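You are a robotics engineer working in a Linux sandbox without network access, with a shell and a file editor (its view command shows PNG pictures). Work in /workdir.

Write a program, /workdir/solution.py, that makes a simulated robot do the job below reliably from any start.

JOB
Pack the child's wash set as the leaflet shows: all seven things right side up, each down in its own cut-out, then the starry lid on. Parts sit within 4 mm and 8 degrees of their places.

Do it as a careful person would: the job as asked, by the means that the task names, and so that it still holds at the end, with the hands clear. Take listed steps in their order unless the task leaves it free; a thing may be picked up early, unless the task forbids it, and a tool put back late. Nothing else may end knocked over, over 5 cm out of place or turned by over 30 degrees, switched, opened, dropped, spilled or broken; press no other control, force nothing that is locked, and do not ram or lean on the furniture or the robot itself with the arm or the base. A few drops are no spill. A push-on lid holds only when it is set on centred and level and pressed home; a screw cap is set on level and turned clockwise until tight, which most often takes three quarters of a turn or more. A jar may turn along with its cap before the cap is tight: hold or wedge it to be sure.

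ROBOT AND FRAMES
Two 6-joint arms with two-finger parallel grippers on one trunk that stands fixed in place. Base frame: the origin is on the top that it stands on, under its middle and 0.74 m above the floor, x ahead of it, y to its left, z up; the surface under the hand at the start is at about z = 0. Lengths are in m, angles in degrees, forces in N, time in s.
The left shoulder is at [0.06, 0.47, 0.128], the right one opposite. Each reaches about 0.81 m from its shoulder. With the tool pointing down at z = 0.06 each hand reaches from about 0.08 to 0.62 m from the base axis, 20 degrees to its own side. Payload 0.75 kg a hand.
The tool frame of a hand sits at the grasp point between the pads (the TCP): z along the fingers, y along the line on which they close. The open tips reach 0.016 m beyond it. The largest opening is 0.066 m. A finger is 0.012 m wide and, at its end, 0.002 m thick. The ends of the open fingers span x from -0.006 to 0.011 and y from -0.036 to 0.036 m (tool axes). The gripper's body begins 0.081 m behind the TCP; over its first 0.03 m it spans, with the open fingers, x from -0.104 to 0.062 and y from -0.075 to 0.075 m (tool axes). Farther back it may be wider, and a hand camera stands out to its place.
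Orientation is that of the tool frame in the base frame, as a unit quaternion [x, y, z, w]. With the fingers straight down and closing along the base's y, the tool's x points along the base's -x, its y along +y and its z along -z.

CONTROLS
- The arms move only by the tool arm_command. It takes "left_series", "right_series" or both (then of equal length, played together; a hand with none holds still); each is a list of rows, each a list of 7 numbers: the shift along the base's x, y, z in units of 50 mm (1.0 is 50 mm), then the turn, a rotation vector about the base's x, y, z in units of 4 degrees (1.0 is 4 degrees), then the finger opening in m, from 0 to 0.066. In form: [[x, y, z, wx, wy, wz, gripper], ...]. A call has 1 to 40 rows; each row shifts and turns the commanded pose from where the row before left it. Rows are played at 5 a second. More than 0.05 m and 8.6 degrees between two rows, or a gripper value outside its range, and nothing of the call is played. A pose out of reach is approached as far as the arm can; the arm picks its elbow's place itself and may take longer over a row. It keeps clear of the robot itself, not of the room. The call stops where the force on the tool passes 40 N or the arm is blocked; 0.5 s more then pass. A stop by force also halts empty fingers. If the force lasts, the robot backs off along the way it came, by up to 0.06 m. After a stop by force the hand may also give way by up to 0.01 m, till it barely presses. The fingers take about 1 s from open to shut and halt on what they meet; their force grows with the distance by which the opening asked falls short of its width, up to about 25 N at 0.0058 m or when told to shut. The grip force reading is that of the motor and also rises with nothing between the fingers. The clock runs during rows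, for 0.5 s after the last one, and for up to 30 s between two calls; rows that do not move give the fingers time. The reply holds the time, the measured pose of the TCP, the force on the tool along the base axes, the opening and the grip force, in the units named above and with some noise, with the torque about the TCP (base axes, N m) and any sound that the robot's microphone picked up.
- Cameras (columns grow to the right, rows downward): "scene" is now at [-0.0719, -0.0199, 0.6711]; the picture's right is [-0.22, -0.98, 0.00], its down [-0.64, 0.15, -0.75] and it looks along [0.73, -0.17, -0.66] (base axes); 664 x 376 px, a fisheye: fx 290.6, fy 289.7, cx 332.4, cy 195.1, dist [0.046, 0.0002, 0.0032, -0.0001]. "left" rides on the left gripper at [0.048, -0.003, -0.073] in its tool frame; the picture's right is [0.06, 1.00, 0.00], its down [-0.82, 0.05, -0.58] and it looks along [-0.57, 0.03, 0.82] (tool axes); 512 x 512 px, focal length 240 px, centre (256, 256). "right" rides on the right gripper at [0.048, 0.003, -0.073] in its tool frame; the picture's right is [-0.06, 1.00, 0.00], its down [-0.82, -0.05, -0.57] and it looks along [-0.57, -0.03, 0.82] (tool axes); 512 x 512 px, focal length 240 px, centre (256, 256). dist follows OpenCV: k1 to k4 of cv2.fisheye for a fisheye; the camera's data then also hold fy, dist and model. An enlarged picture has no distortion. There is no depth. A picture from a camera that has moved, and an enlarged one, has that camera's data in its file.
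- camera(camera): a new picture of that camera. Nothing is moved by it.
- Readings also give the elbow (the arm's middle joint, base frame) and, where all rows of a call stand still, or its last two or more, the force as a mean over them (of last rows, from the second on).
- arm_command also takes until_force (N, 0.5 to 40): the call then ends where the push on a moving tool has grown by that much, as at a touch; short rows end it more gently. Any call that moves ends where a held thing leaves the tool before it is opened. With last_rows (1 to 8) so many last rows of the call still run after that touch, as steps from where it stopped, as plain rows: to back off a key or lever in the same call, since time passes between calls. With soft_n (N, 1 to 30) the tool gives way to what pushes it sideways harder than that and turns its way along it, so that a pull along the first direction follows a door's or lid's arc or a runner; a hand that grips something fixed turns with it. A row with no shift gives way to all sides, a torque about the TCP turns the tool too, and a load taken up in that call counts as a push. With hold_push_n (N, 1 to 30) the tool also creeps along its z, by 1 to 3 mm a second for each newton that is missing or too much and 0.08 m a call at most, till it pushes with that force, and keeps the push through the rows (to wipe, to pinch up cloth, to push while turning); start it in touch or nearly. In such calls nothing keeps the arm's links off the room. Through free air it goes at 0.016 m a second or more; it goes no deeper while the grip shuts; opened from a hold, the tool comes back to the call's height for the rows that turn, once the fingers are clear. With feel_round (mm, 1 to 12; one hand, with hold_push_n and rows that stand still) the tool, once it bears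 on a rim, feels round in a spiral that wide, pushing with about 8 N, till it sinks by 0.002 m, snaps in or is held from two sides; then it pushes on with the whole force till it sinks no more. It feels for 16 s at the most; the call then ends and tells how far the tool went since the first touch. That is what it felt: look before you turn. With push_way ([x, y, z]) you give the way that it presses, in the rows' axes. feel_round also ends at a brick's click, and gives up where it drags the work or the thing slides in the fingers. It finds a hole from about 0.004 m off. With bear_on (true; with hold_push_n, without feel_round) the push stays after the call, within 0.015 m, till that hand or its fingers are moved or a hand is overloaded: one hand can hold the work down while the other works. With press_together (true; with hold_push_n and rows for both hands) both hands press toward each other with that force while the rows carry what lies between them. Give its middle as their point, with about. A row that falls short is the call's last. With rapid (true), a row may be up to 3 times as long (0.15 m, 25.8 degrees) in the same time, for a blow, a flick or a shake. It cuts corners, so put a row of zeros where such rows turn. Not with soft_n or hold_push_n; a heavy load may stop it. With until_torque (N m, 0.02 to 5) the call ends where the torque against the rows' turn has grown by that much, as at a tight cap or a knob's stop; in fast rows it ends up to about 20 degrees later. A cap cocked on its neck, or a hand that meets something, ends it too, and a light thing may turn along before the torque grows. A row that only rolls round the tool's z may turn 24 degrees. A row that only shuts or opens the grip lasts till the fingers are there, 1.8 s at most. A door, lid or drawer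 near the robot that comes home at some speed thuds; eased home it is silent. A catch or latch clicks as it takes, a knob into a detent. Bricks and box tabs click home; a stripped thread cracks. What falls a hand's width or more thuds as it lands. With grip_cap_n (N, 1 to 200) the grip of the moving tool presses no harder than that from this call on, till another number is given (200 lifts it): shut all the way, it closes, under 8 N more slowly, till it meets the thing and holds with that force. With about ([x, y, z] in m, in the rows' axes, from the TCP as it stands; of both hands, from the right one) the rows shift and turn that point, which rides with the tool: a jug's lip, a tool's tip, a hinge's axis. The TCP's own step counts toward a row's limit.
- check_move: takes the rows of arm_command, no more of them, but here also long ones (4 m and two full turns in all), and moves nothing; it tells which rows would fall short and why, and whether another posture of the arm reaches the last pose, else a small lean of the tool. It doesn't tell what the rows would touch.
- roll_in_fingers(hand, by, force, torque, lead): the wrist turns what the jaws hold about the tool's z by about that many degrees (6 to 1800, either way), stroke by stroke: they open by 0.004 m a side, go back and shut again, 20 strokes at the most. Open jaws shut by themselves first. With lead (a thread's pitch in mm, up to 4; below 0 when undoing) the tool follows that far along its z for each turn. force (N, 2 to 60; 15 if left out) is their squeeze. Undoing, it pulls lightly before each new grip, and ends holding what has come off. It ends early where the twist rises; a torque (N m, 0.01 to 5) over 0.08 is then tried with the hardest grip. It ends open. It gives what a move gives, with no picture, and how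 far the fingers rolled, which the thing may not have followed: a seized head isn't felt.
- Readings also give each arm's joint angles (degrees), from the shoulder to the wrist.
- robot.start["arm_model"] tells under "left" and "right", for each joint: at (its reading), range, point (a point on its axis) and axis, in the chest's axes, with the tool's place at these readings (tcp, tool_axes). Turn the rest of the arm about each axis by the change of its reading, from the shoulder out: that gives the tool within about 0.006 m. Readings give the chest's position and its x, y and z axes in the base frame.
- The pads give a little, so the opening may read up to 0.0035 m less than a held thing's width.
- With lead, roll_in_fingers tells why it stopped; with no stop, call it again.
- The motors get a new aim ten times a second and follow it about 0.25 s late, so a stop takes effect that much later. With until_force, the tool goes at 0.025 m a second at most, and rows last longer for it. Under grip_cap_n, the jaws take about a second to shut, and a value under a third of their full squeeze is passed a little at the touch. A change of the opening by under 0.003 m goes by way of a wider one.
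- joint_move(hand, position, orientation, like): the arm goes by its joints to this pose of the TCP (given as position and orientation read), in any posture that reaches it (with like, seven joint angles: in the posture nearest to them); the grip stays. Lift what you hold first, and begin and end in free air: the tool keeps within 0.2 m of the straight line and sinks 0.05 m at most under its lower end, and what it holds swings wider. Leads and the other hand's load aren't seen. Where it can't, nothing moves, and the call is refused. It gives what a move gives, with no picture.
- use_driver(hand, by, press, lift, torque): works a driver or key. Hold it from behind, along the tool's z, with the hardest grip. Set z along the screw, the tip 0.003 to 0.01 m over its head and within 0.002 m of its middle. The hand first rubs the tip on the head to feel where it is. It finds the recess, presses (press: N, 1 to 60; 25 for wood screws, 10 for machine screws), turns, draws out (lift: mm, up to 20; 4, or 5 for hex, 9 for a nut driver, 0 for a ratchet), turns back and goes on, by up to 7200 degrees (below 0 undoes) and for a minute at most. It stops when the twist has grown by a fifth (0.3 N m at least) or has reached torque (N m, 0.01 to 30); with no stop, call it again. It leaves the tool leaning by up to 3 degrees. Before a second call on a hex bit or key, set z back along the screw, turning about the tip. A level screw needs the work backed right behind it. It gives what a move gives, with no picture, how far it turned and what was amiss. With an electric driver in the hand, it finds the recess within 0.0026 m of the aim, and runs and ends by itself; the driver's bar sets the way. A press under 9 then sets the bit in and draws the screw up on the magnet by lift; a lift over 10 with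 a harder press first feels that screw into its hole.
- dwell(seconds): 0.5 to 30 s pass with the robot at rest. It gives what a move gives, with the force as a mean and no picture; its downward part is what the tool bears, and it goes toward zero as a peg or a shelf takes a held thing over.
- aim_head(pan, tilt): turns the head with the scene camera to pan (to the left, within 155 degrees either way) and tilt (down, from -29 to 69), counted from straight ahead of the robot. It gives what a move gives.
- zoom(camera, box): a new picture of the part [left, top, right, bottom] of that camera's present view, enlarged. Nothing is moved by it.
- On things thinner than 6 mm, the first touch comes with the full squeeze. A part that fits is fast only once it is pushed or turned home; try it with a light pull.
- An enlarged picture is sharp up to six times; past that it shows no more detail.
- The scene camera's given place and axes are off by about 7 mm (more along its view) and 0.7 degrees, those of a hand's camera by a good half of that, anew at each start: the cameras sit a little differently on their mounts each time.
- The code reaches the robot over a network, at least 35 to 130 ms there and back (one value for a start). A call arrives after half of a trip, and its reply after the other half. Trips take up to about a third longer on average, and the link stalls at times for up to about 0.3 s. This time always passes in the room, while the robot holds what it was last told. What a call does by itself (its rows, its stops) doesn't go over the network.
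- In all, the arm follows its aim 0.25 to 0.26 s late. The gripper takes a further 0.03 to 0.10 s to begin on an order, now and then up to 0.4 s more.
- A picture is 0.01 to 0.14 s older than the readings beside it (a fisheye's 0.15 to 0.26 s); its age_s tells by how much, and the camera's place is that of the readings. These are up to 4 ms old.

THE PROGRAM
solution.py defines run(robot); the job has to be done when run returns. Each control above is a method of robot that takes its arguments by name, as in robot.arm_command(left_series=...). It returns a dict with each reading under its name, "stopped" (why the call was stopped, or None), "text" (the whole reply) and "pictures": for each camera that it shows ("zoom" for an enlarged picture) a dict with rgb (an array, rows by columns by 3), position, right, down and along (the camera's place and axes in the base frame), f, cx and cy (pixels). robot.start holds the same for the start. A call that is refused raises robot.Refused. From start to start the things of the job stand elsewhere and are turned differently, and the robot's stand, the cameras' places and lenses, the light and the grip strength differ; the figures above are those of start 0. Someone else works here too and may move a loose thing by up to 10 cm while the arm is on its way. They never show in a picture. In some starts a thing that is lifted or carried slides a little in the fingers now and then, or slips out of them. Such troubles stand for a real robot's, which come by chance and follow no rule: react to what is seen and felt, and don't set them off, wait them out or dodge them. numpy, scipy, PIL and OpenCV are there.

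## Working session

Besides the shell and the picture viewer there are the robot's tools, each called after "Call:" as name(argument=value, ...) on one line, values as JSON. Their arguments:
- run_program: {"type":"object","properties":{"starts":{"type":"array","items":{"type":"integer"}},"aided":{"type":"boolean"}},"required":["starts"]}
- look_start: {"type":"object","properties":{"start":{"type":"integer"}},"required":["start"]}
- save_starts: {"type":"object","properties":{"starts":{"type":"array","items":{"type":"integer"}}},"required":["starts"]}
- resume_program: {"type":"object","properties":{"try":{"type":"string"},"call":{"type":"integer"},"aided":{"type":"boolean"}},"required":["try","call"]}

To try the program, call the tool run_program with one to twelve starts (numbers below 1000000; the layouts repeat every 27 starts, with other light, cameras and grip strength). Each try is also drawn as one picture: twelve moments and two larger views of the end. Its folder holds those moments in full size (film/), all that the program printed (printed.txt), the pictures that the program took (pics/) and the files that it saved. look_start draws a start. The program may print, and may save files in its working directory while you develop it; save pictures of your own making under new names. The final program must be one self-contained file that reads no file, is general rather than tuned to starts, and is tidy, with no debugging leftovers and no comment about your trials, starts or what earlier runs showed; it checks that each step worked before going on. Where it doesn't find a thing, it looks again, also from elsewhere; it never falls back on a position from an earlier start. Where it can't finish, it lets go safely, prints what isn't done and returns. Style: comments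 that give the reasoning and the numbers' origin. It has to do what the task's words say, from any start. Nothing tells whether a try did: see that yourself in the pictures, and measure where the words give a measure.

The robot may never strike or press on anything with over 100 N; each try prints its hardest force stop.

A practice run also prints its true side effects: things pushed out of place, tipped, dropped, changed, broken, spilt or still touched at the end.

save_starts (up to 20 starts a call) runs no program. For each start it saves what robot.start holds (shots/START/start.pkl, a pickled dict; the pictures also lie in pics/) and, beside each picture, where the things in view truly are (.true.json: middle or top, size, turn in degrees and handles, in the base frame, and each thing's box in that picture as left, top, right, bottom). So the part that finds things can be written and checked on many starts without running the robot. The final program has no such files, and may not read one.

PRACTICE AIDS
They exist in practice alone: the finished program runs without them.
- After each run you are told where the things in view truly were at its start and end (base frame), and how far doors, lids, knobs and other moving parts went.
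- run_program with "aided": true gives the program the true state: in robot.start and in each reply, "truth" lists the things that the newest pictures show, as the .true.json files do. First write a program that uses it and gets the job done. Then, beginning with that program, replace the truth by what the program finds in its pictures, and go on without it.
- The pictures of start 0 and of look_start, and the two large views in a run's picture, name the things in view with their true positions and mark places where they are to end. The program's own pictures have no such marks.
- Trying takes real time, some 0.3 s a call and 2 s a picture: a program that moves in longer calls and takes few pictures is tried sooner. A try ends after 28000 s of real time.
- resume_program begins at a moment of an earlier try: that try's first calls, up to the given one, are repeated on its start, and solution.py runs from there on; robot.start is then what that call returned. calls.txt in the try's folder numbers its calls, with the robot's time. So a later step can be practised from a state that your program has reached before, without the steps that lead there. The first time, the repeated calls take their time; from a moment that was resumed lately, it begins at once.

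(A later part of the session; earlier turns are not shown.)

```bash
cd /workdir; cat src/30_vision.py
```

```text
# --------------------------------------------------------------------------------------
# Seeing
# --------------------------------------------------------------------------------------

# Hue, its half range, and the usual saturation, once the beige table is made neutral.
COLOURS = {'red': (2, 15, 0.7), 'orange': (28, 14, 0.7), 'yellow': (52, 15, 0.75),
           'green': (120, 45, 0.5), 'teal': (191, 20, 0.62), 'blue': (225, 18, 0.68),
           'purple': (264, 22, 0.58), 'pink': (320, 28, 0.26)}
EDGE_NOISE = 0.8    # px for one point; one alone is good to 0.2, but neighbours err alike


def camera_pose(data):
    T = np.eye(4)
    u, _, vt = np.linalg.svd(np.array([data['right'], data['down'], data['along']]).T)
    T[:3, :3] = u @ vt
    T[:3, 3] = 1000 * np.asarray(data['position'])
    return T


def white_balance(rgb):
    """Gains that take most of the tint out of the table, the largest pale area in view.

    A quarter of it is left in, lest the table turn pink where it lies in bluish shade.
    """
    pixels = rgb[::4, ::4].reshape(-1, 3).astype(float)
    most = pixels.max(1)
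    pale = (pixels.min(1) > 0.5 * most) & (most >= np.percentile(most, 50))
    table = np.median(pixels[pale], 0) + 1 if pale.sum() > 200 else np.ones(3)
    return (table[1] / table) ** 0.75


class Picture:
    """A pinhole picture, the place it was taken from, and what is known to hide parts of it."""

    def __init__(self, data, place, gain):
        self.rgb = data['rgb'].astype(np.float32) * np.float32(gain)
        self.place, self.f = place, data['f']
        self.centre = np.array([data['cx'], data['cy']]) - 0.5
        self.size = np.array(self.rgb.shape[1::-1])
        self.hidden = np.zeros(self.rgb.shape[:2], np.uint8)
        self.hsv = cv2.cvtColor(self.rgb, cv2.COLOR_RGB2HSV)
        self.maps = {}
        self.index = next(COUNTER); self.gain = gain  #DBG

    def project(self, points):
        local = apply(inverse(self.place), points)
        return local[..., :2] / np.maximum(local[..., 2:], 1.0) * self.f + self.centre

    def on_plane(self, pixels, z):
        rays = np.c_[(np.atleast_2d(pixels) - self.centre) / self.f, np.ones(len(pixels))]
        rays = rays @ self.place[:3, :3].T
        eye = self.place[:3, 3]
        return eye + rays * ((z - eye[2]) / np.minimum(rays[:, 2], -0.05))[:, None]

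    def reaches(self, place, rough):
        """How far, in px, the rounds of a fit look for a shape that may be so many mm off a place."""
        first = int(np.clip(rough * self.f / np.linalg.norm((self.place - place)[:3, 3]), 6, 24))
        return first, first, first // 2 + 3, 6, 4, 3, 3

    def colour(self, name):
        """How strongly each pixel has the colour: 0 for none, about 1 for the usual."""
        if name not in self.maps:
            hue, saturation, value = cv2.split(self.hsv)
            if name == 'dark':
                dim, bright = np.log(np.percentile(value, [20, 85]) + [5, 6])
                strength = np.clip((bright - np.log(value + 5)) / (bright - dim), 0, 1) ** 1.5
            else:
                middle, spread, usual = COLOURS[name]
                near = np.clip(2.5 - 2 * abs(wrap(hue - middle)) / spread, 0, 1)
                chroma = saturation * value / (value + 12)      # black has no hue to trust
                strength = near * np.maximum(chroma - 0.04, 0) / usual
            self.maps[name] = strength.astype(np.float32)
        return self.maps[name]

    def cover(self, points, margin=3):
        """A mask of the convex body with these corners."""
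        mask = np.zeros_like(self.hidden)
        hull = cv2.convexHull(np.clip(self.project(points), -9000, 9000).astype(np.int32))
        cv2.fillConvexPoly(mask, hull, 1)
        if margin:
            cv2.polylines(mask, [hull], True, 1, 2 * margin)
        return mask

    def mask(self, placed, margin=3):
        """A mask of shapes at their places, given as (shape, place)."""
        mask = np.zeros_like(self.hidden)
        for shape, place in placed:
            for solid in shape.solids:
                mask |= self.cover(apply(place, solid.corners), margin)
        return mask


def pick_pixels(image, pixels, outside=0.0):
    pixels = pixels.astype(np.float32)
    return cv2.remap(image, pixels[..., 0], pixels[..., 1], cv2.INTER_LINEAR,
                     borderMode=cv2.BORDER_CONSTANT, borderValue=outside)


def find_borders(picture, colour, pixels, normals, reach):
    """Looks along each normal for the end of the colour: (offsets in px, which were found)."""
    width = int(np.clip(reach, 4, 12))                  # of the two windows, in half pixels
    offsets = np.arange(-2 * reach - width - 5, 2 * reach + width + 6) / 2
    lines = pixels[:, None] + offsets[:, None] * normals[:, None]
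    aside = normals[:, None, ::-1] * [1, -1]
    strength = sum(pick_pixels(picture.colour(colour), lines + k * aside) for k in (-1, 0, 1)) / 3
    total = np.cumsum(strength, 1)
    at = np.arange(width + 5, len(offsets) - width - 5)
    inside = (total[:, at - 2] - total[:, at - 2 - width]) / width
    outside = (total[:, at + 1 + width] - total[:, at + 1]) / width
    step = (inside - outside) / (inside + 0.25)         # relative, as glare pales the colour
    best = np.argmax(step - 0.2 * abs(offsets[at]) / reach, 1)
    rows = np.arange(len(best))
    found = step[rows, best] > 0.4
    # The colour's strength isn't linear in the pixels, so the fine place comes from the
    # steepest change between the two sides' own colours.
    near = at[best][:, None] + np.arange(-5, 6)
    rgb = sum(pick_pixels(picture.rgb, lines[rows[:, None], near] + k * aside) for k in (-1, 0, 1))
    change = rgb[:, -2] - rgb[:, 1]
    slope = ((rgb[:, 2:] - rgb[:, :-2]) * change[:, None]).sum(2)
    peak = slope.max(1)
    found &= peak > 0.3 * (change ** 2).sum(1)          # the rim of a glare is soft
    weight = np.maximum(slope - 0.4 * peak[:, None], 0) + 1e-6
    return (weight * offsets[near[:, 1:-1]]).sum(1) / weight.sum(1), found


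class Fit:
    """A fitted pose, and how many of the border points in view the picture bears out."""

    def __init__(self, place, hits, misses):
        self.place, self.hits, self.misses = place, hits, misses
        self.share = hits / max(hits + misses, 1)
        self.score = 0.0        # of the match that it came from


def fit(shape, picture, guess, spread, reaches=(10, 6, 4, 3, 3), hidden=None, start=None):
    """Moves a shape till its borders lie on the picture's. spread: how far off the guess may be."""
    hidden = picture.hidden if hidden is None else picture.hidden | hidden
    stiffness = np.zeros((7, 7))
    spread = np.asarray(spread, float)
    stiffness[:6, :6] = np.linalg.inv(spread) if spread.ndim == 2 else np.diag(spread ** -2)
    stiffness[6, 6] = 0.3 ** -2         # the seventh unknown: px by which the colour spreads
    place, bloom = guess if start is None else start, 0.0
    for reach in reaches:
        view = inverse(picture.place) @ place
        points, along, out = shape.borders(inverse(view)[:3, 3])
        pixels = picture.project(apply(place, points))
        normals = unit(picture.project(apply(place, points + 0.1 * along)) - pixels)[:, ::-1] * [1, -1]
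        outward = picture.project(apply(place, points + 0.1 * out)) - pixels
        normals *= np.sign((normals * outward).sum(1))[:, None]
        shown = ((pixels > 6) & (pixels < picture.size - 7)).all(1) & (apply(view, points)[:, 2] > 15)
        shown[shown] = hidden[tuple(pixels[shown].round().astype(int).T[::-1])] == 0
        if shown.sum() < 8:
            return Fit(guess, 0, 0)
        points, pixels, normals = points[shown], pixels[shown], normals[shown]
        offsets, found = find_borders(picture, shape.colour, pixels, normals, reach)
        seen = pixels + offsets[:, None] * normals
        for scale in (reach / 2, reach / 3, reach / 5):
            view = inverse(picture.place) @ place
            local = apply(view, points)
            flat = local[:, :2] / local[:, 2:]
            miss = ((seen - flat * picture.f - picture.centre) * normals).sum(1) - bloom
            pull = (np.c_[normals, -(normals * flat).sum(1)] * picture.f / local[:, 2:]) @ view[:3, :3]
            slopes = np.c_[pull, np.radians(np.cross(points, pull)), np.ones(len(pull))]
            weight = found / (1 + (miss / scale) ** 2) ** 2 / max(EDGE_NOISE, scale) ** 2
            information = slopes.T @ (slopes * weight[:, None]) + stiffness
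            strain = np.r_[to_step(inverse(guess) @ place), bloom]
            step = np.linalg.solve(information, slopes.T @ (weight * miss) - stiffness @ strain)
            place, bloom = place @ from_step(step), bloom + step[6]
    hits = found & (abs(miss - slopes @ step) < np.maximum(1.0, 0.3 * picture.f / local[:, 2]))
    dbg_fit(shape, picture, guess, spread, reaches, hidden, start, Fit(place, int(hits.sum()), int((~hits).sum())), (pixels, seen, found, hits, bloom, miss - slopes @ step, points))  #DBG
    return Fit(place, int(hits.sum()), int((~hits).sum()))


def match(shape, picture, near, reach, yaws, hidden=None):
    """Slides and turns a shape over a level plane: [(score up to 1, pose)], one for each yaw.

    near gives its height and lie. The picture is first redrawn as seen from straight above,
    so that one template serves for every place.
    """
    cell = max(1.5, shape.radius / 55)
    middle = apply(near, shape.corners.mean(0))
    level, eye = apply(near, [0, 0, shape.top])[2], picture.place[:3, 3]
    half = int((shape.radius + 35) / cell)
    span = np.arange(-half - int(reach / cell), half + int(reach / cell) + 1) * cell
    grid = np.stack(np.broadcast_arrays(middle[0] + span, middle[1] + span[:, None], level), -1)
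    known = 1 - (picture.hidden if hidden is None else picture.hidden | hidden)
    above = pick_pixels(known * np.clip(picture.colour(shape.colour) * 5 - 1.6, -1, 1), picture.project(grid))
    known = pick_pixels(known, picture.project(grid))
    results = []
    for yaw in yaws:
        place = pose(middle, rz=yaw) @ shifted(near, -middle)
        coloured, body = np.zeros((2, 2 * half + 1, 2 * half + 1), np.uint8)
        for corners, has_colour in shape.patches(apply(inverse(place), eye)):
            rays = apply(place, corners) - eye
            flat = (eye + rays * (level - eye[2]) / rays[:, 2:] - middle)[:, :2] / cell + half
            hull = cv2.convexHull((flat * 16).astype(np.int32))
            cv2.fillConvexPoly(coloured, hull, int(has_colour), shift=4)
            cv2.fillConvexPoly(body, hull, 1, shift=4)
        bare = cv2.dilate(body, np.ones((7, 7), np.uint8)) - coloured
        template = np.float32(coloured / max(coloured.sum(), 1) - bare / bare.sum()) / 2
        _, score, _, at = cv2.minMaxLoc(cv2.matchTemplate(above, template, cv2.TM_CCORR))
        shown = (abs(template) * known[at[1]:, at[0]:][:len(body), :len(body)]).sum()
        results.append((score / max(shown, 0.4), shifted(place, [span[at[0] + half], span[at[1] + half], 0])))
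    return results


def merit(shape, picture, found):
    """Borders found less borders missed. A near tie goes to the upright and the low; a label's words count."""
    value = found.hits - found.misses + 4 * found.place[2, 2] - apply(found.place, shape.corners)[:, 2].mean() / 4
    if shape.words is not None and apply(inverse(found.place), picture.place[:3, 3])[2] > shape.top + 10:
        both = [apply(T, shape.words) for T in (found.place, found.place @ shape.turned(rz=180))]
        tints = np.log(pick_pixels(picture.rgb, picture.project(both)).mean(1) + 1) @ [-0.5, 1, -0.5]
        value += np.clip(600 * (tints[0] - tints[1]), -40, 40)
    return value


def best_fit(shape, picture, fits):
    return max(filter(None, fits), key=lambda found: merit(shape, picture, found), default=None)


def in_base_axes(place, spread):
    """A spread along and about the base's axes, for a shape at that place."""
    return spread_about(shifted(inverse(place), -inverse(place)[:3, 3]), spread)


def right_way(thing, picture, found, spread, hidden=None, tumbled=False):
    """A silhouette hardly tells a thing's ends or faces apart, so its other ways are tried."""
    ends = (0,) if thing.turns == ROUND else (0, 180)
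    rolls = (0, 90, 180, 270) if tumbled and thing is not LID else (0,)
    best, most = found, merit(thing, picture, found) + 4
    for turn in [thing.turned(rx=roll, rz=end) for roll in rolls for end in ends][1:]:
        guess = found.place @ turn
        other = fit(thing, picture, guess, in_base_axes(guess, spread), picture.reaches(guess, 6), hidden)
        other.score = found.score
        if other.hits and merit(thing, picture, other) > most:
            best, most = other, merit(thing, picture, other)
    return best


def lies(thing):
    """The turns that lay a thing on each face that it can rest on: not on a bow or a cap."""
    rolls = (0,) if thing is LID else (0, 90, -90, 180)
    pitches = () if thing.size[0] > 120 else (-90, 90) if thing.turns > 1 else (-90,)
    return [pose(rx=roll) for roll in rolls] + [pose(ry=pitch) for pitch in pitches]


def attitudes(thing):
    """The ways in which a thing that has fallen may be tipped, some 20 degrees apart."""
    if thing is LID:
        return [thing.turned(rx=a, ry=b) for a in (0, -12, 12) for b in (0, -10, 10)]
    pitches = (0,) if thing.turns == ROUND else (0, -18, 18) if thing.size[0] > 120 else np.linspace(-90, 90, 9)
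    rolls = np.arange(0, 181 if thing.turns == ROUND else 360, 22.5)
    return [thing.turned(rx=roll, ry=pitch) for roll in rolls for pitch in pitches]


def locate(shape, picture, near, reach, yaws, spread, hidden=None, heights=(0,), rough=3, tumbled=False):
    """Matches a shape within reach of a place and fits it there. None if it isn't there.

    rough: mm by which the match may be off, which sets how far the fit looks at first.
    tumbled: it may lie in any attitude.
    """
    matches = []
    for turn in attitudes(shape) if tumbled else [np.eye(4)]:
        found = sorted(((score, start, z) for z in heights for score, start in
                        match(shape, picture, shifted(near, [0, 0, z]) @ turn, reach, yaws, hidden)),
                       key=lambda found: -found[0])
        other_way = [other for other in found if other[1][:3, 0] @ found[0][1][:3, 0] < 0]
        matches += found[:1] if tumbled else found[:3] + other_way[:2]      # a shadow can pass for a band
    LOCATES.append(dict(name=shape.name, index=picture.index, place=picture.place.copy(), gain=picture.gain, t=CLOCK[0], near=near, reach=reach, yaws=list(yaws), spread=spread, heights=heights, rough=rough, tumbled=tumbled, cuts=[t.name for t in getattr(shape, 'cut_outs', ())], hidden=cv2.imencode('.png', picture.hidden if hidden is None else picture.hidden | hidden)[1]))  #DBG
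    fits = []
    # Most things come to rest on a face, so such attitudes get a head start.
    for score, start, z in sorted(matches, key=lambda found: -found[0] - 0.2 * abs(found[1][2, :3]).max() ** 8)[:24]:
        if score < 0.3:
            continue
        guess = shifted(start, [0, 0, -z])
        found = fit(shape, picture, guess, in_base_axes(guess, spread), picture.reaches(near, rough), hidden, start)
        found.score = score
        if found.hits >= 10:
            fits.append(found)
        if found.share > 0.8 and not tumbled:
            break
    best = best_fit(shape, picture, fits)
    if best and isinstance(shape, Thing):
        best = right_way(shape, picture, best, spread, hidden, tumbled)
    return best if best and best.share > 0.4 else None
```

```bash
cd /workdir; cat src/35_scene.py src/40_arm.py
```

```text
# --------------------------------------------------------------------------------------
# The table as the head sees it
# --------------------------------------------------------------------------------------

ON_TABLE = [10, 10, 1.5, 0.5, 0.5, 6]   # spread of a guess for a thing that lies flat
ANYHOW = [8, 8, 12, 12, 12, 8]          # and for one that may lie on or against others


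class Head:
    """The scene camera. Its place is given only to 7 mm and 0.7 degrees, and is corrected."""

    AIMS = [(5, 55), (25, 50), (-15, 50), (5, 66)]      # the first shows the whole table

    def __init__(self, robot):
        self.robot, self.lens = robot, robot.start['pictures']['scene']
        self.correction, self.gain, self.aim, self.given = np.eye(4), None, None, None

    def turn_to(self, aim):
        if aim != self.aim:
            self.robot.aim_head(pan=aim[0], tilt=aim[1])
            self.aim = aim
            self.given = camera_pose(self.robot.camera(camera='scene')['pictures']['scene'])
            next(COUNTER)  #DBG

    def look(self, points):
        """An enlarged, undistorted picture that takes in these points."""
        local = apply(inverse(self.given @ self.correction), points)
        angle = np.arctan2(np.linalg.norm(local[:, :2], axis=1), local[:, 2])[:, None]
        bent = angle * (1 + self.lens['dist'][0] * angle ** 2)
        pixels = unit(local[:, :2]) * bent * self.lens['f'] + [self.lens['cx'], self.lens['cy']]
        box = square_about(pixels, 60, self.lens['rgb'].shape[1::-1])
        data = self.robot.zoom(camera='scene', box=box)['pictures']['zoom']
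        if self.gain is None:
            self.gain = white_balance(data['rgb'])
        return Picture(data, self.given @ self.correction, self.gain)


def square_about(pixels, least, size):
    """A square box round these pixels that stays within a picture of that size."""
    low, high = np.clip(pixels.min(0), 0, size), np.clip(pixels.max(0), 0, size)
    side = np.clip((high - low).max() * 1.04, least, min(size))
    corner = np.clip((low + high - side) / 2, 0, np.subtract(size, side))
    return [int(v) for v in (*corner, *(corner + side))]


def levelled(place, z=0.0):
    return pose((place[0, 3], place[1, 3], z), rz=yaw_of(place))


def on_board(points):
    """From the leaflet's own (rightward, upward) to its frame: it leans back by 27 degrees."""
    right, up = np.asarray(points, float).T
    return np.c_[up * np.sin(np.radians(27)), -right, up * np.cos(np.radians(27))]


BOARD = on_board([(-210, 0), (210, 0), (210, 297), (-210, 297)])        # an A3 sheet


def find_leaflet(picture):
    """The middle of the leaflet's foot, found by the three teal lids in its bottom row."""
    lids = [np.array(outline, float) for outline in (
        [(-186, 37), (-127, 26), (-116, 63), (-175, 75)], [(-74, 33), (7, 17), (25, 73), (-58, 91)],
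        [(82, 15), (171, 15), (171, 84), (82, 84)])]
    inside, outside = (on_board(np.vstack([flat_border(grown(lid, by), 0, 14)[0][:, :2]
                                           for lid in lids for by in rings]))
                       for rings in ((-3, -11), (3, 9)))
    teal = np.clip(picture.colour('teal') * 3 - 0.8, 0, 1)
    best = np.array([560.0, 0, 0])
    for reach, steps in (((200, 280, 24), (29, 41, 9)), ((14, 14, 6), (9, 9, 9))):
        x, y, yaws = (np.linspace(b - r, b + r, n) for b, r, n in zip(best, reach, steps))
        places = at_height(np.stack(np.meshgrid(x, y), -1).reshape(-1, 2), 0)[:, None]
        scores = np.array([
            sum(sign * pick_pixels(teal, picture.project(places + apply(pose(rz=yaw), marks))).mean(1)
                for sign, marks in ((1, inside), (-1, outside))) for yaw in yaws])
        turn, at = np.unravel_index(scores.argmax(), scores.shape)
        best = np.r_[places[at, 0, :2], yaws[turn]]
    note('leaflet', best, scores.max())  #DBG
    return pose((*best[:2], 0), rz=best[2]) if scores.max() > 0.55 else None


def find_edge(picture, start, way, length):
    """How far from the base, along way, the pale table ends. start: a line across the way."""
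    steps = np.arange(0, length, 3.0)
    points = np.linspace(*start, 25)[:, None] + np.outer(steps, way)
    value = np.log(pick_pixels(picture.hsv[..., 2], picture.project(points), np.nan) + 10)
    drop = np.median(np.nan_to_num(value[:, :-6] - value[:, 6:]), 0)
    first = np.argmax(drop > 0.7 * drop.max())
    return (points[0, first + 5] @ way) if drop.max() > 0.1 else None


def all_yaws(thing):
    """Turns so close that its ends are at most 7 mm from the nearest."""
    return np.arange(0, 360, np.clip(800 / thing.radius, 5, 15))


def locate_tumbled(thing, picture, middle, reach, hidden):
    """Finds a thing in any attitude, with its middle near a point."""
    return locate(thing, picture, pose(middle - thing.middle), reach, all_yaws(thing), ANYHOW, hidden,
                  rough=12 if thing is LID else 4, tumbled=True)


class Table:
    """Where everything stands, as last seen."""

    HALVES = [at_height(rectangle(720, 640, 370, y), 0) for y in (290, -230)]

    def __init__(self, robot):
        self.head = Head(robot)
        self.places, self.packed = {}, {}      # poses on the table, and poses in the box
        self.astray = set()         # things that may have fallen, and so may lie anyhow
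        self.box, self.box_place, self.leaflet = Box(CUT_OUTS), None, None
        self.edges = {}

    def set_packed(self, thing, home):
        """home: its pose in the box, or None if it isn't packed after all."""
        if home is None:
            self.places[thing] = self.box_place @ self.packed.pop(thing)
            self.astray.add(thing)
        else:
            self.packed[thing] = home
            del self.places[thing]
        self.box = Box({other: outline for other, outline in CUT_OUTS.items() if other not in self.packed})

    def contents(self, box_place):
        return [(thing, box_place @ home) for thing, home in self.packed.items()]

    def over_box(self, point, margin=0):
        return (abs(apply(inverse(self.box_place), point)[:2]) < Box.OUTER[2] + margin).all()

    def floor_under(self, thing, point):
        """The height at which a thing rests if it has fallen flat there."""
        if self.over_box(point):
            return HOMES[LID][2, 3] if thing is LID else Box.INSERT
        if thing is LID or LID not in self.places:
            return 0
        return LID.top * (abs(apply(inverse(self.places[LID]), point)) < LID.size / 2)[:2].all()

    def walls_before(self, picture, point):
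        """A mask of those walls of the box that stand between the camera and a point."""
        mask = np.zeros_like(picture.hidden)
        eye, point = apply(inverse(self.box_place), [picture.place[:3, 3], point])
        for wall in self.box.walls:
            middle = wall.corners.mean(0) * [1, 1, 0]
            if ((eye - middle) @ middle) * ((point - middle) @ middle) < 0:
                mask |= picture.cover(apply(self.box_place, wall.corners), 2)
        return mask

    def record(self, thing, place):
        """A camera tells depth least well, but nothing lies under the table or the box's floor."""
        floor = Box.FLOOR if thing is not LID and self.over_box(apply(place, thing.middle)) else 0
        self.places[thing] = shifted(place, [0, 0, max(floor - lowest(thing, place), 0)])

    def survey(self, arms, wanted=None):
        """Looks for the box and all that is loose, from more aims till the wanted thing is seen."""
        loose = [thing for thing in [LID] + THINGS
                 if thing not in self.packed and all(arm.held is not thing for arm in arms)]
        for aim in Head.AIMS:
            self.head.turn_to(aim)
            pictures = [self.head.look(half) for half in self.HALVES]
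            for picture in pictures:
                for arm in arms:
                    picture.hidden |= arm.mask(picture)
            if LID in loose and LID in self.astray and self.find(LID, pictures, self.head.look):
                loose.remove(LID)       # it comes first, as it may hide the box
            if not self.find_box(pictures) and (LID in loose or LID not in self.astray):
                continue
            loose = [thing for thing in loose if not self.find(thing, pictures, self.head.look)]
            if wanted not in loose:
                return True
            self.astray.add(wanted)
        if self.box_place is None:
            raise Setback("I can't see the box")
        return False

    def find_box(self, pictures):
        if self.box_place is None:
            return self.find_fixtures(pictures)
        if LID in self.places and self.over_box(self.places[LID][:3, 3]):
            return True         # too little of it shows for a search
        found = self.search(self.box, pictures)
        if found:
            self.box_place = levelled(found.place)
        return bool(found)

    def find_fixtures(self, pictures):
        """The first sight of the box, which levels the camera, the leaflet and the table's edges."""
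        left, right = pictures
        self.leaflet = find_leaflet(right)
        found = self.search(self.box, pictures)
        if not found:
            return False
        self.box_place = levelled(found.place)
        move = self.box_place @ inverse(found.place)
        self.head.correction = inverse(self.head.given) @ move @ self.head.given
        for picture in pictures:
            picture.place = move @ picture.place
        self.leaflet = find_leaflet(right)
        if self.leaflet is None:
            self.leaflet = find_leaflet(left)
        self.edges = {'left': find_edge(left, ([400, 440, 0], [700, 440, 0]), [0, 1, 0], 400),
                      'far': find_edge(left, ([660, 380, 0], [660, 520, 0]), [1, 0, 0], 300),
                      'right': find_edge(right, ([450, -440, 0], [720, -440, 0]), [0, -1, 0], 300)}
        note('edges', self.edges, 'correction', to_step(self.head.correction))  #DBG
        return True

    def find(self, thing, pictures, look_closer):
        found = self.search(thing, pictures, look_closer)
        if found:
            self.record(thing, found.place)
            if found.share > 0.9 and tilt_of(found.place) < 3 and not self.over_box(found.place[:3, 3], 20):
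                self.astray.discard(thing)      # on any other face, a sixth of its borders would be amiss
        return bool(found)

    def search(self, shape, pictures, look_closer=None):
        """The best fit of a shape at any of the largest patches of its colour."""
        astray, fits, tried = shape in self.astray, [], []
        for picture in pictures:
            hidden = picture.hidden.copy()
            if self.leaflet is not None:
                hidden |= picture.cover(apply(self.leaflet, BOARD), 0)
            if shape is LID and not astray:
                hidden |= picture.mask([(self.box, self.box_place)], 1)
            elif shape is self.box and LID in self.places:
                hidden |= picture.mask([(LID, self.places[LID])], 1)
            patches = (picture.colour(shape.colour) > 0.4) & (hidden == 0)
            _, _, stats, middles = cv2.connectedComponentsWithStats(patches.astype(np.uint8))
            middles = picture.on_plane(middles[1:], shape.top)
            area = stats[1:, 4] * (np.linalg.norm(middles - picture.place[:3, 3], axis=1) / picture.f) ** 2
            area *= (middles[:, 1] > -560) & (middles[:, 0] > -80) & (middles[:, 0] < 820)
            for patch in np.argsort(-area)[:2]:
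                middle = middles[patch]
                if area[patch] < (0.03 if astray else 0.1) * shape.size[0] * shape.size[1]:
                    break
                if not astray:
                    fits.append(self.identify(shape, picture, middle, hidden))
                elif all(np.linalg.norm(middle - other) > shape.radius for other in tried):
                    tried.append(middle)
                    fits.append(self.identify_astray(shape, look_closer, middle))
                    if fits[-1] and fits[-1].share > 0.8:
                        break
        best = max(filter(None, fits), key=lambda found: found.score * found.share, default=None)
        note('search', shape.name, *((best.score, best.share, best.hits, apply(best.place, getattr(shape, 'middle', [0, 0, 0])), yaw_of(best.place), 'tilt', tilt_of(best.place)) if best else ()))  #DBG
        return best

    def identify(self, shape, picture, middle, hidden):
        """A shape that stands on the table, with a patch of its colour about that middle."""
        near = pose((*middle[:2], 0))
        if shape is self.box and self.box_place is None:
            return locate(shape, picture, near, 190, range(0, 360, 4), [10, 10, 15, 2, 2, 6], hidden)
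        if shape is self.box:       # once it is full, it looks the same either way round
            return locate(shape, picture, near, 190, yaw_of(self.box_place) + np.arange(-60, 61, 4), ON_TABLE, hidden)
        if shape is LID:
            return locate(shape, picture, near, 190, range(0, 180, 4), ON_TABLE, hidden)
        return locate(shape, picture, near, shape.radius, [0] if shape.turns == ROUND else all_yaws(shape),
                      ON_TABLE, hidden | self.walls_before(picture, middle))

    def identify_astray(self, thing, look_closer, middle):
        """From a closer picture: flat on one of its faces if that is plain to see, else in any attitude."""
        reach = 150 if thing is LID else max(thing.radius / 2, 25)
        picture = look_closer(middle + at_height(circle(2 * thing.radius + 2 * reach, sides=8), 0))
        hidden = picture.hidden if thing is LID else self.walls_before(picture, middle)
        floor = [*middle[:2], self.floor_under(thing, middle)]
        rests = [shifted(lie, floor - lowest(thing, lie) * UP - apply(lie, thing.middle) * [1, 1, 0]) for lie in lies(thing)]
        flat = best_fit(thing, picture, [locate(thing, picture, rest, thing.radius + 10, all_yaws(thing), ON_TABLE, hidden)
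                                         for rest in rests])
        if flat and flat.share > 0.75:
            return flat
        return best_fit(thing, picture, [flat, locate_tumbled(thing, picture, middle, reach, hidden)])


# --------------------------------------------------------------------------------------
# An arm with its gripper and camera
# --------------------------------------------------------------------------------------

# Links as robot.start['arm_model'] has them; the upper arm has a kink of 60 mm.
UPPER_ARM, KINK = np.hypot(60, 300), np.degrees(np.arctan2(60, 300))
FOREARM, HAND = 300.0, 199.8
WIDEST = 66.0


def tool_pose(place, yaw, lean=0.0):
    """Fingers down, their tips leaning toward yaw; the camera is on the side away from yaw."""
    return pose(place, 0, 180 - lean, yaw)


def drawn_back(T, height):
    """A tool pose moved upward by a height, as steeply as can be along the pads' faces."""
    way = UP - T[:3, 1] * T[2, 1]
    return shifted(T, way * height / max(way[2], 0.3))


def joint_frames(side, q):
    """The frames at the shoulder, at the elbow, at the wrist and of the tool."""
    shoulder = pose((60, 470 * side, 128), 0, q[1], -side * q[0])
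    elbow = shoulder @ pose((60, 0, 300), 0, q[2])
    wrist = elbow @ pose((0, 0, FOREARM), 0, q[4], -side * q[3])
    return shoulder, elbow, wrist, wrist @ pose((0, 0, HAND), rz=-side * q[5])


def joints_for(side, T):
    """The joint angles for a tool pose, elbow up. For one that is too far, the elbow is straight."""
    x, y, z = T[:3, 3] - HAND * T[:3, 2] - [60, 470 * side, 128]
    cosine = (x * x + y * y + z * z - UPPER_ARM ** 2 - FOREARM ** 2) / (2 * UPPER_ARM * FOREARM)
    cosine = np.clip(cosine, -1, 1)
    bend = np.arccos(cosine)
    raised = np.arctan2(np.hypot(x, y), z) - np.arctan2(FOREARM * np.sin(bend), UPPER_ARM + FOREARM * cosine)
    azimuth, raised, bend = np.degrees([np.arctan2(y, x), raised, bend])
    M = pose(ry=raised + bend, rz=azimuth)[:3, :3].T @ T[:3, :3]
    twist, pitch, roll = np.degrees([np.arctan2(M[1, 2], M[0, 2]), np.arccos(np.clip(M[2, 2], -1, 1)),
                                     np.arctan2(M[2, 1], -M[2, 0])])
    return np.array([-side * azimuth, raised - KINK, bend + KINK, -side * twist, pitch, -side * roll])


def in_range(q, last):
    """Whether the elbow and the wrist keep off their ends, or at least get no nearer to them."""
    return q[2] > min(18, last[2] - 0.1) and q[4] < max(124, last[4] + 0.1) and abs(q[5]) < max(174, abs(last[5]) + 0.1)


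@lru_cache(64)
def gripper_points(opening):
    """The fingers and, filling out the span given for the body, a cross of three blocks."""
    fingers = Fingers(opening)
    sections = [fingers.section(back, side) for side in (-1, 1)
                for back in (0, 6, 12, 18, 24, 28, 32, 36, 42, 52, 66)]
    rail, camera, bracket = rectangle(52, 150, 2), rectangle(24, 28, 52), rectangle(46, 48, -81)
    blocks = [at_height(outline, z) for outline, heights in
              ((rail, (-81, -108)), (camera, (-64, -88)), (bracket, (-92, -138))) for z in heights]
    return np.vstack(sections + blocks + [[section[1:3].mean(0) for section in sections],
                                          flat_border(rail, -81, 35)[0]])


class Arm:
    """Poses given to it and told by it are true ones, as far as its cameras have shown them.

    Its joints sag and stick: each moves only while its command leads it by a certain angle.
    The usual leads are added to every path, and what free moves still miss is learned.
    """

    STILL = np.array([0.015, 0.015, 0.025, 0.05, 0.05, 0.08])   # what the readings resolve

    def __init__(self, robot, hand):
        self.robot, self.hand, self.side = robot, hand, 1 if hand == 'left' else -1
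        self.shoulder = np.array([60, 470 * self.side, 128.0])
        self.turn, self.shift = np.eye(3), np.zeros(3)      # from read poses to true ones
        self.ready, self.gain, self.bias = False, None, np.zeros(6)
        self.take_readings(robot.start)
        self.command, self.in_step, self.asked = self.joints, False, WIDEST
        self.mount = inverse(self.read) @ camera_pose(robot.start['pictures'][hand])
        self.held, self.hold = None, None       # a thing, and its pose in the tool frame

    def take_readings(self, reply):
        self.read = pose(1000 * np.array(reply[self.hand + '_position']))
        self.read[:3, :3] = Rotation.from_quat(reply[self.hand + '_orientation']).as_matrix()
        self.opening = 1000 * reply[self.hand + '_opening']
        self.posture = list(reply[self.hand + '_joint angles'])
        CLOCK[0] = reply['time_s']; self.force = reply[self.hand + '_ft_force']  #DBG

    @property
    def joints(self):
        """From the pose, which is read more finely than the joints are."""
        return joints_for(self.side, self.read)

    @property
    def tool(self):
        return self.as_true(self.read)

    @property
    def load(self):
        """The held thing's pose."""
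        return self.tool @ self.hold

    def as_true(self, T):
        T = shifted(T, self.shift)
        T[:3, :3] = self.turn @ T[:3, :3]
        return T

    def as_read(self, T):
        T = shifted(T, -self.shift)
        T[:3, :3] = self.turn.T @ T[:3, :3]
        return T

    def solve(self, T):
        return joints_for(self.side, self.as_read(T))

    def correct(self, read, true):
        """The readings are off by a few degrees and mm, and by much the same in all postures."""
        self.turn, self.shift = true[:3, :3] @ read[:3, :3].T, (true - read)[:3, 3]
        self.ready = True

    def rows(self, commands):
        rows, last = [], joint_frames(self.side, self.command)[3]
        for q in commands:
            T = joint_frames(self.side, q)[3]
            step = np.r_[(T - last)[:3, 3], to_step(T @ inverse(last))[3:]]
            parts = int(max(np.linalg.norm(step[:3]) / 48, np.linalg.norm(step[3:]) / 8.4)) + 1
            rows += [(step / parts / [50, 50, 50, 4, 4, 4]).tolist() + [self.asked / 1000]] * parts
            last = T
        return rows

    def play(self, commands):
        rows = self.rows(commands)
        for first in range(0, len(rows), 40):
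            reply = self.robot.arm_command(**{self.hand + '_series': rows[first:first + 40]})
            self.take_readings(reply)
            if reply['stopped']:
                self.command, self.in_step = self.joints, False
                raise Setback(f"the {self.hand} arm was stopped: {reply['stopped']}")
            if 'out of reach' in reply['text']:     # the commanded pose has then stayed behind too
                self.command, self.in_step = self.joints + self.lead(self.joints, 0), False
                return
        self.command = commands[-1]

    def lead(self, q, way):
        """By how much each joint's command must lead it. The shoulder's load grows with the reach."""
        reach = np.linalg.norm(joint_frames(self.side, q)[2][:2, 3] - self.shoulder[:2])
        sag = np.array([0, 0.15 - reach / 350, -0.5, 0, 0, 0])
        friction = np.array([0.3, 0.25 + reach / 1000, 0.38, 0.18, 0.25, 0.3])
        return sag + self.bias + way * friction

    def follow(self, path, free=True):
        """Goes through joint angles, a row for each. free: nothing will be touched."""
        start = self.joints
        at, way, commands = start, np.zeros(6), []
        for q in path:
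            moves = abs(q - at) > self.STILL
            way = np.where(moves, np.sign(q - at), way)
            if not commands:            # take up the slack first, so that all joints set off together
                commands.append(at + self.lead(at, way))
            at = np.where(moves, q, at)
            commands.append(at + self.lead(at, way))
        self.play(commands + commands[-1:])     # a still row, so that the reply finds it at rest
        MOVES.append((CLOCK[0], self.hand, start, np.array(path), commands[-1], self.joints, self.bias.copy(), self.bias.copy(), way, free, self.force))  #DBG
        if free:
            self.learn(at - self.joints, way * (abs(self.joints - start) < self.STILL))

    def learn(self, miss, stuck):
        """A free move misses by under 2 degrees, mostly by chance, so a third of the miss is learned.

        A larger or a lasting miss means that the robot's commanded pose is no longer the one kept here.
        """
        self.bias = np.clip(self.bias + np.clip(miss / 3 + 0.06 * stuck, -0.4, 0.4), -1.5, 1.5)
        self.in_step &= abs(miss).max() < 2 and abs(self.bias).max() < 1.2
        if abs(miss).max() > 3:
            raise Setback(f'the {self.hand} arm is held back')

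    def line_to(self, goal, step):
        """Joint angles along the straight line to a nearby pose, so many mm apart, or None."""
        start = self.tool
        move = np.r_[(goal - start)[:3, 3], to_step(goal @ inverse(start))[3:]]
        count = int(max(np.linalg.norm(move[:3]) / step, np.linalg.norm(move[3:]) / 4)) + 1
        path = []
        for part in np.arange(1, count + 1) / count:
            T = shifted(start, part * move[:3])
            T[:3, :3] = from_step(part * move)[:3, :3] @ start[:3, :3]
            path.append(self.solve(T))
        within = all(in_range(q, self.joints) and abs(q[5] - self.joints[5]) < 90 for q in path)
        return path if within else None

    def straight(self, goal, step=15.0, free=True):
        path = self.line_to(goal, step)
        if path is None:
            raise Setback(f'the {self.hand} arm is at the end of its reach')
        self.follow(path, free)

    def rise(self, by):
        """Upward; an arm that can't go straight up swings up from its shoulder."""
        goal = shifted(self.tool, by * UP) if self.held else drawn_back(self.tool, by)
        path = by > 3 and self.line_to(goal, 15)
        if path:
            self.follow(path, free=False)
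        left = (goal - self.tool)[2, 3]
        if left > (20 if path else 3):
            swing = np.degrees(left / np.linalg.norm((self.tool[:3, 3] - self.shoulder)[:2]))
            self.follow([self.joints - [0, swing * n / 4, 0, 0, 0, 0] for n in range(1, 5)], free=False)

    def offset(self, T):
        """From the read pose to another: the shift of the load or the tips, and the turn."""
        point = self.hold[:3, 3] if self.held else Fingers.TIP
        return np.r_[apply(T, point) - apply(self.read, point), yaw_of(T @ inverse(self.read))]

    def nudge(self, goal, free=True):
        """A move of a few mm that leaves the tilt to itself.

        The two joints that tilt the hand move only in jerks of half a degree, 2 mm at the tips.
        """
        start, used = self.joints, np.eye(6)[[0, 1, 2, 5]]
        slopes = np.array([self.offset(joint_frames(self.side, start + 0.1 * joint)[3]) / 0.1 for joint in used])
        wanted = self.offset(self.as_read(goal))
        move = np.linalg.solve(slopes.T, wanted) @ used
        count = int(np.linalg.norm(wanted[:3]) / 4) + 1
        self.follow([start + move * (n + 1) / count for n in range(count)], free)

    def settle(self, goal, within=0.7):
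        """Goes to a nearby pose, and nudges while the readings say that it isn't there.

        Every move ends about 1 mm off by chance, so a near miss is left alone.
        """
        if np.linalg.norm((goal - self.tool)[:3, 3]) > 9 or tilt_of(goal @ inverse(self.tool)) > 0.9:
            self.straight(goal)
        for _ in range(4):
            miss = self.offset(self.as_read(goal))
            note('   settle', miss)  #DBG
            if np.linalg.norm(miss * [1, 1, 0.35, 1]) < within:
                break
            self.nudge(goal)

    def resume(self):
        """At the start and after a stop the commanded pose isn't known; a joint move sets it."""
        raised = self.joints - [0, 0.7, 0, 0, 0, 0]
        T = joint_frames(self.side, raised)[3]
        with suppress(self.robot.Refused):      # the pose as read is near enough for getting clear
            reply = self.robot.joint_move(hand=self.hand, position=(T[:3, 3] / 1000).tolist(), like=self.posture,
                                          orientation=Rotation.from_matrix(T[:3, :3]).as_quat().tolist())
            self.take_readings(reply)
            self.command, self.bias, self.in_step = raised, np.zeros(6), not reply['stopped']

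    def grip(self, opening):
        self.asked = float(np.clip(opening, 0, WIDEST))
        self.play([self.command] * 2)

    def look(self, points=None):
        """A picture from the hand, enlarged round these points, with the fingers masked."""
        if points is None:
            data = self.robot.camera(camera=self.hand)['pictures'][self.hand]
        else:
            lens = self.robot.start['pictures'][self.hand]
            local = apply(inverse(self.tool @ self.mount), points)
            pixels = local[:, :2] / np.maximum(local[:, 2:], 20) * lens['f'] + [lens['cx'], lens['cy']]
            box = square_about(pixels, 200, lens['rgb'].shape[1::-1])
            data = self.robot.zoom(camera=self.hand, box=box)['pictures']['zoom']
        if self.gain is None:
            self.gain = white_balance(data['rgb'])
        picture = Picture(data, self.tool @ self.mount, self.gain)
        fingers = Fingers(self.opening)
        for side in (-1, 1):
            wedge = np.vstack([fingers.section(0, side), fingers.section(70, side)])
            carriage = np.vstack([at_height(rectangle(42, 70, -9, side * (self.opening / 2 + 45)), z) for z in (-22, -75)])
            picture.hidden |= picture.cover(apply(self.tool, wedge), 5) | picture.cover(apply(self.tool, carriage))
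        return picture

    def mask(self, picture, load=True):
        """What the gripper, its load and the forearm hide in another camera's picture."""
        _, elbow, wrist, _ = joint_frames(self.side, self.joints)
        cube = np.vstack([at_height(rectangle(90, 90), z) for z in (-45, 45)])
        elbow, wrist = elbow[:3, 3] + cube, wrist[:3, 3] + cube
        return (picture.cover(apply(self.tool, gripper_points(self.opening)), 5)
                | picture.mask([(self.held, self.load)] if self.held and load else [], 12)
                | picture.cover(np.vstack([elbow, wrist]))
                | picture.cover(np.vstack([wrist, apply(self.tool, cube - [0, 0, 130])])))

    def find_fingertips(self):
        """The camera sits some mm off its given place; the fingertips show where it is."""
        self.grip(40)
        fingers = Fingers(self.opening)
        picture = self.look(apply(self.tool, at_height(rectangle(70, 80), 10)))
        picture.hidden[:] = 0
        found = fit(fingers, picture, self.tool, [4, 4, 4, 0.4, 0.4, 0.4], (50, 30, 15, 10, 6, 4))
        note('fingers', self.hand, found.share, to_step(inverse(self.tool) @ found.place), self.gain)  #DBG
        if found.share < 0.6:
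            raise Setback(f"the {self.hand} hand's camera doesn't show its fingertips")
        self.mount = inverse(found.place) @ picture.place
```

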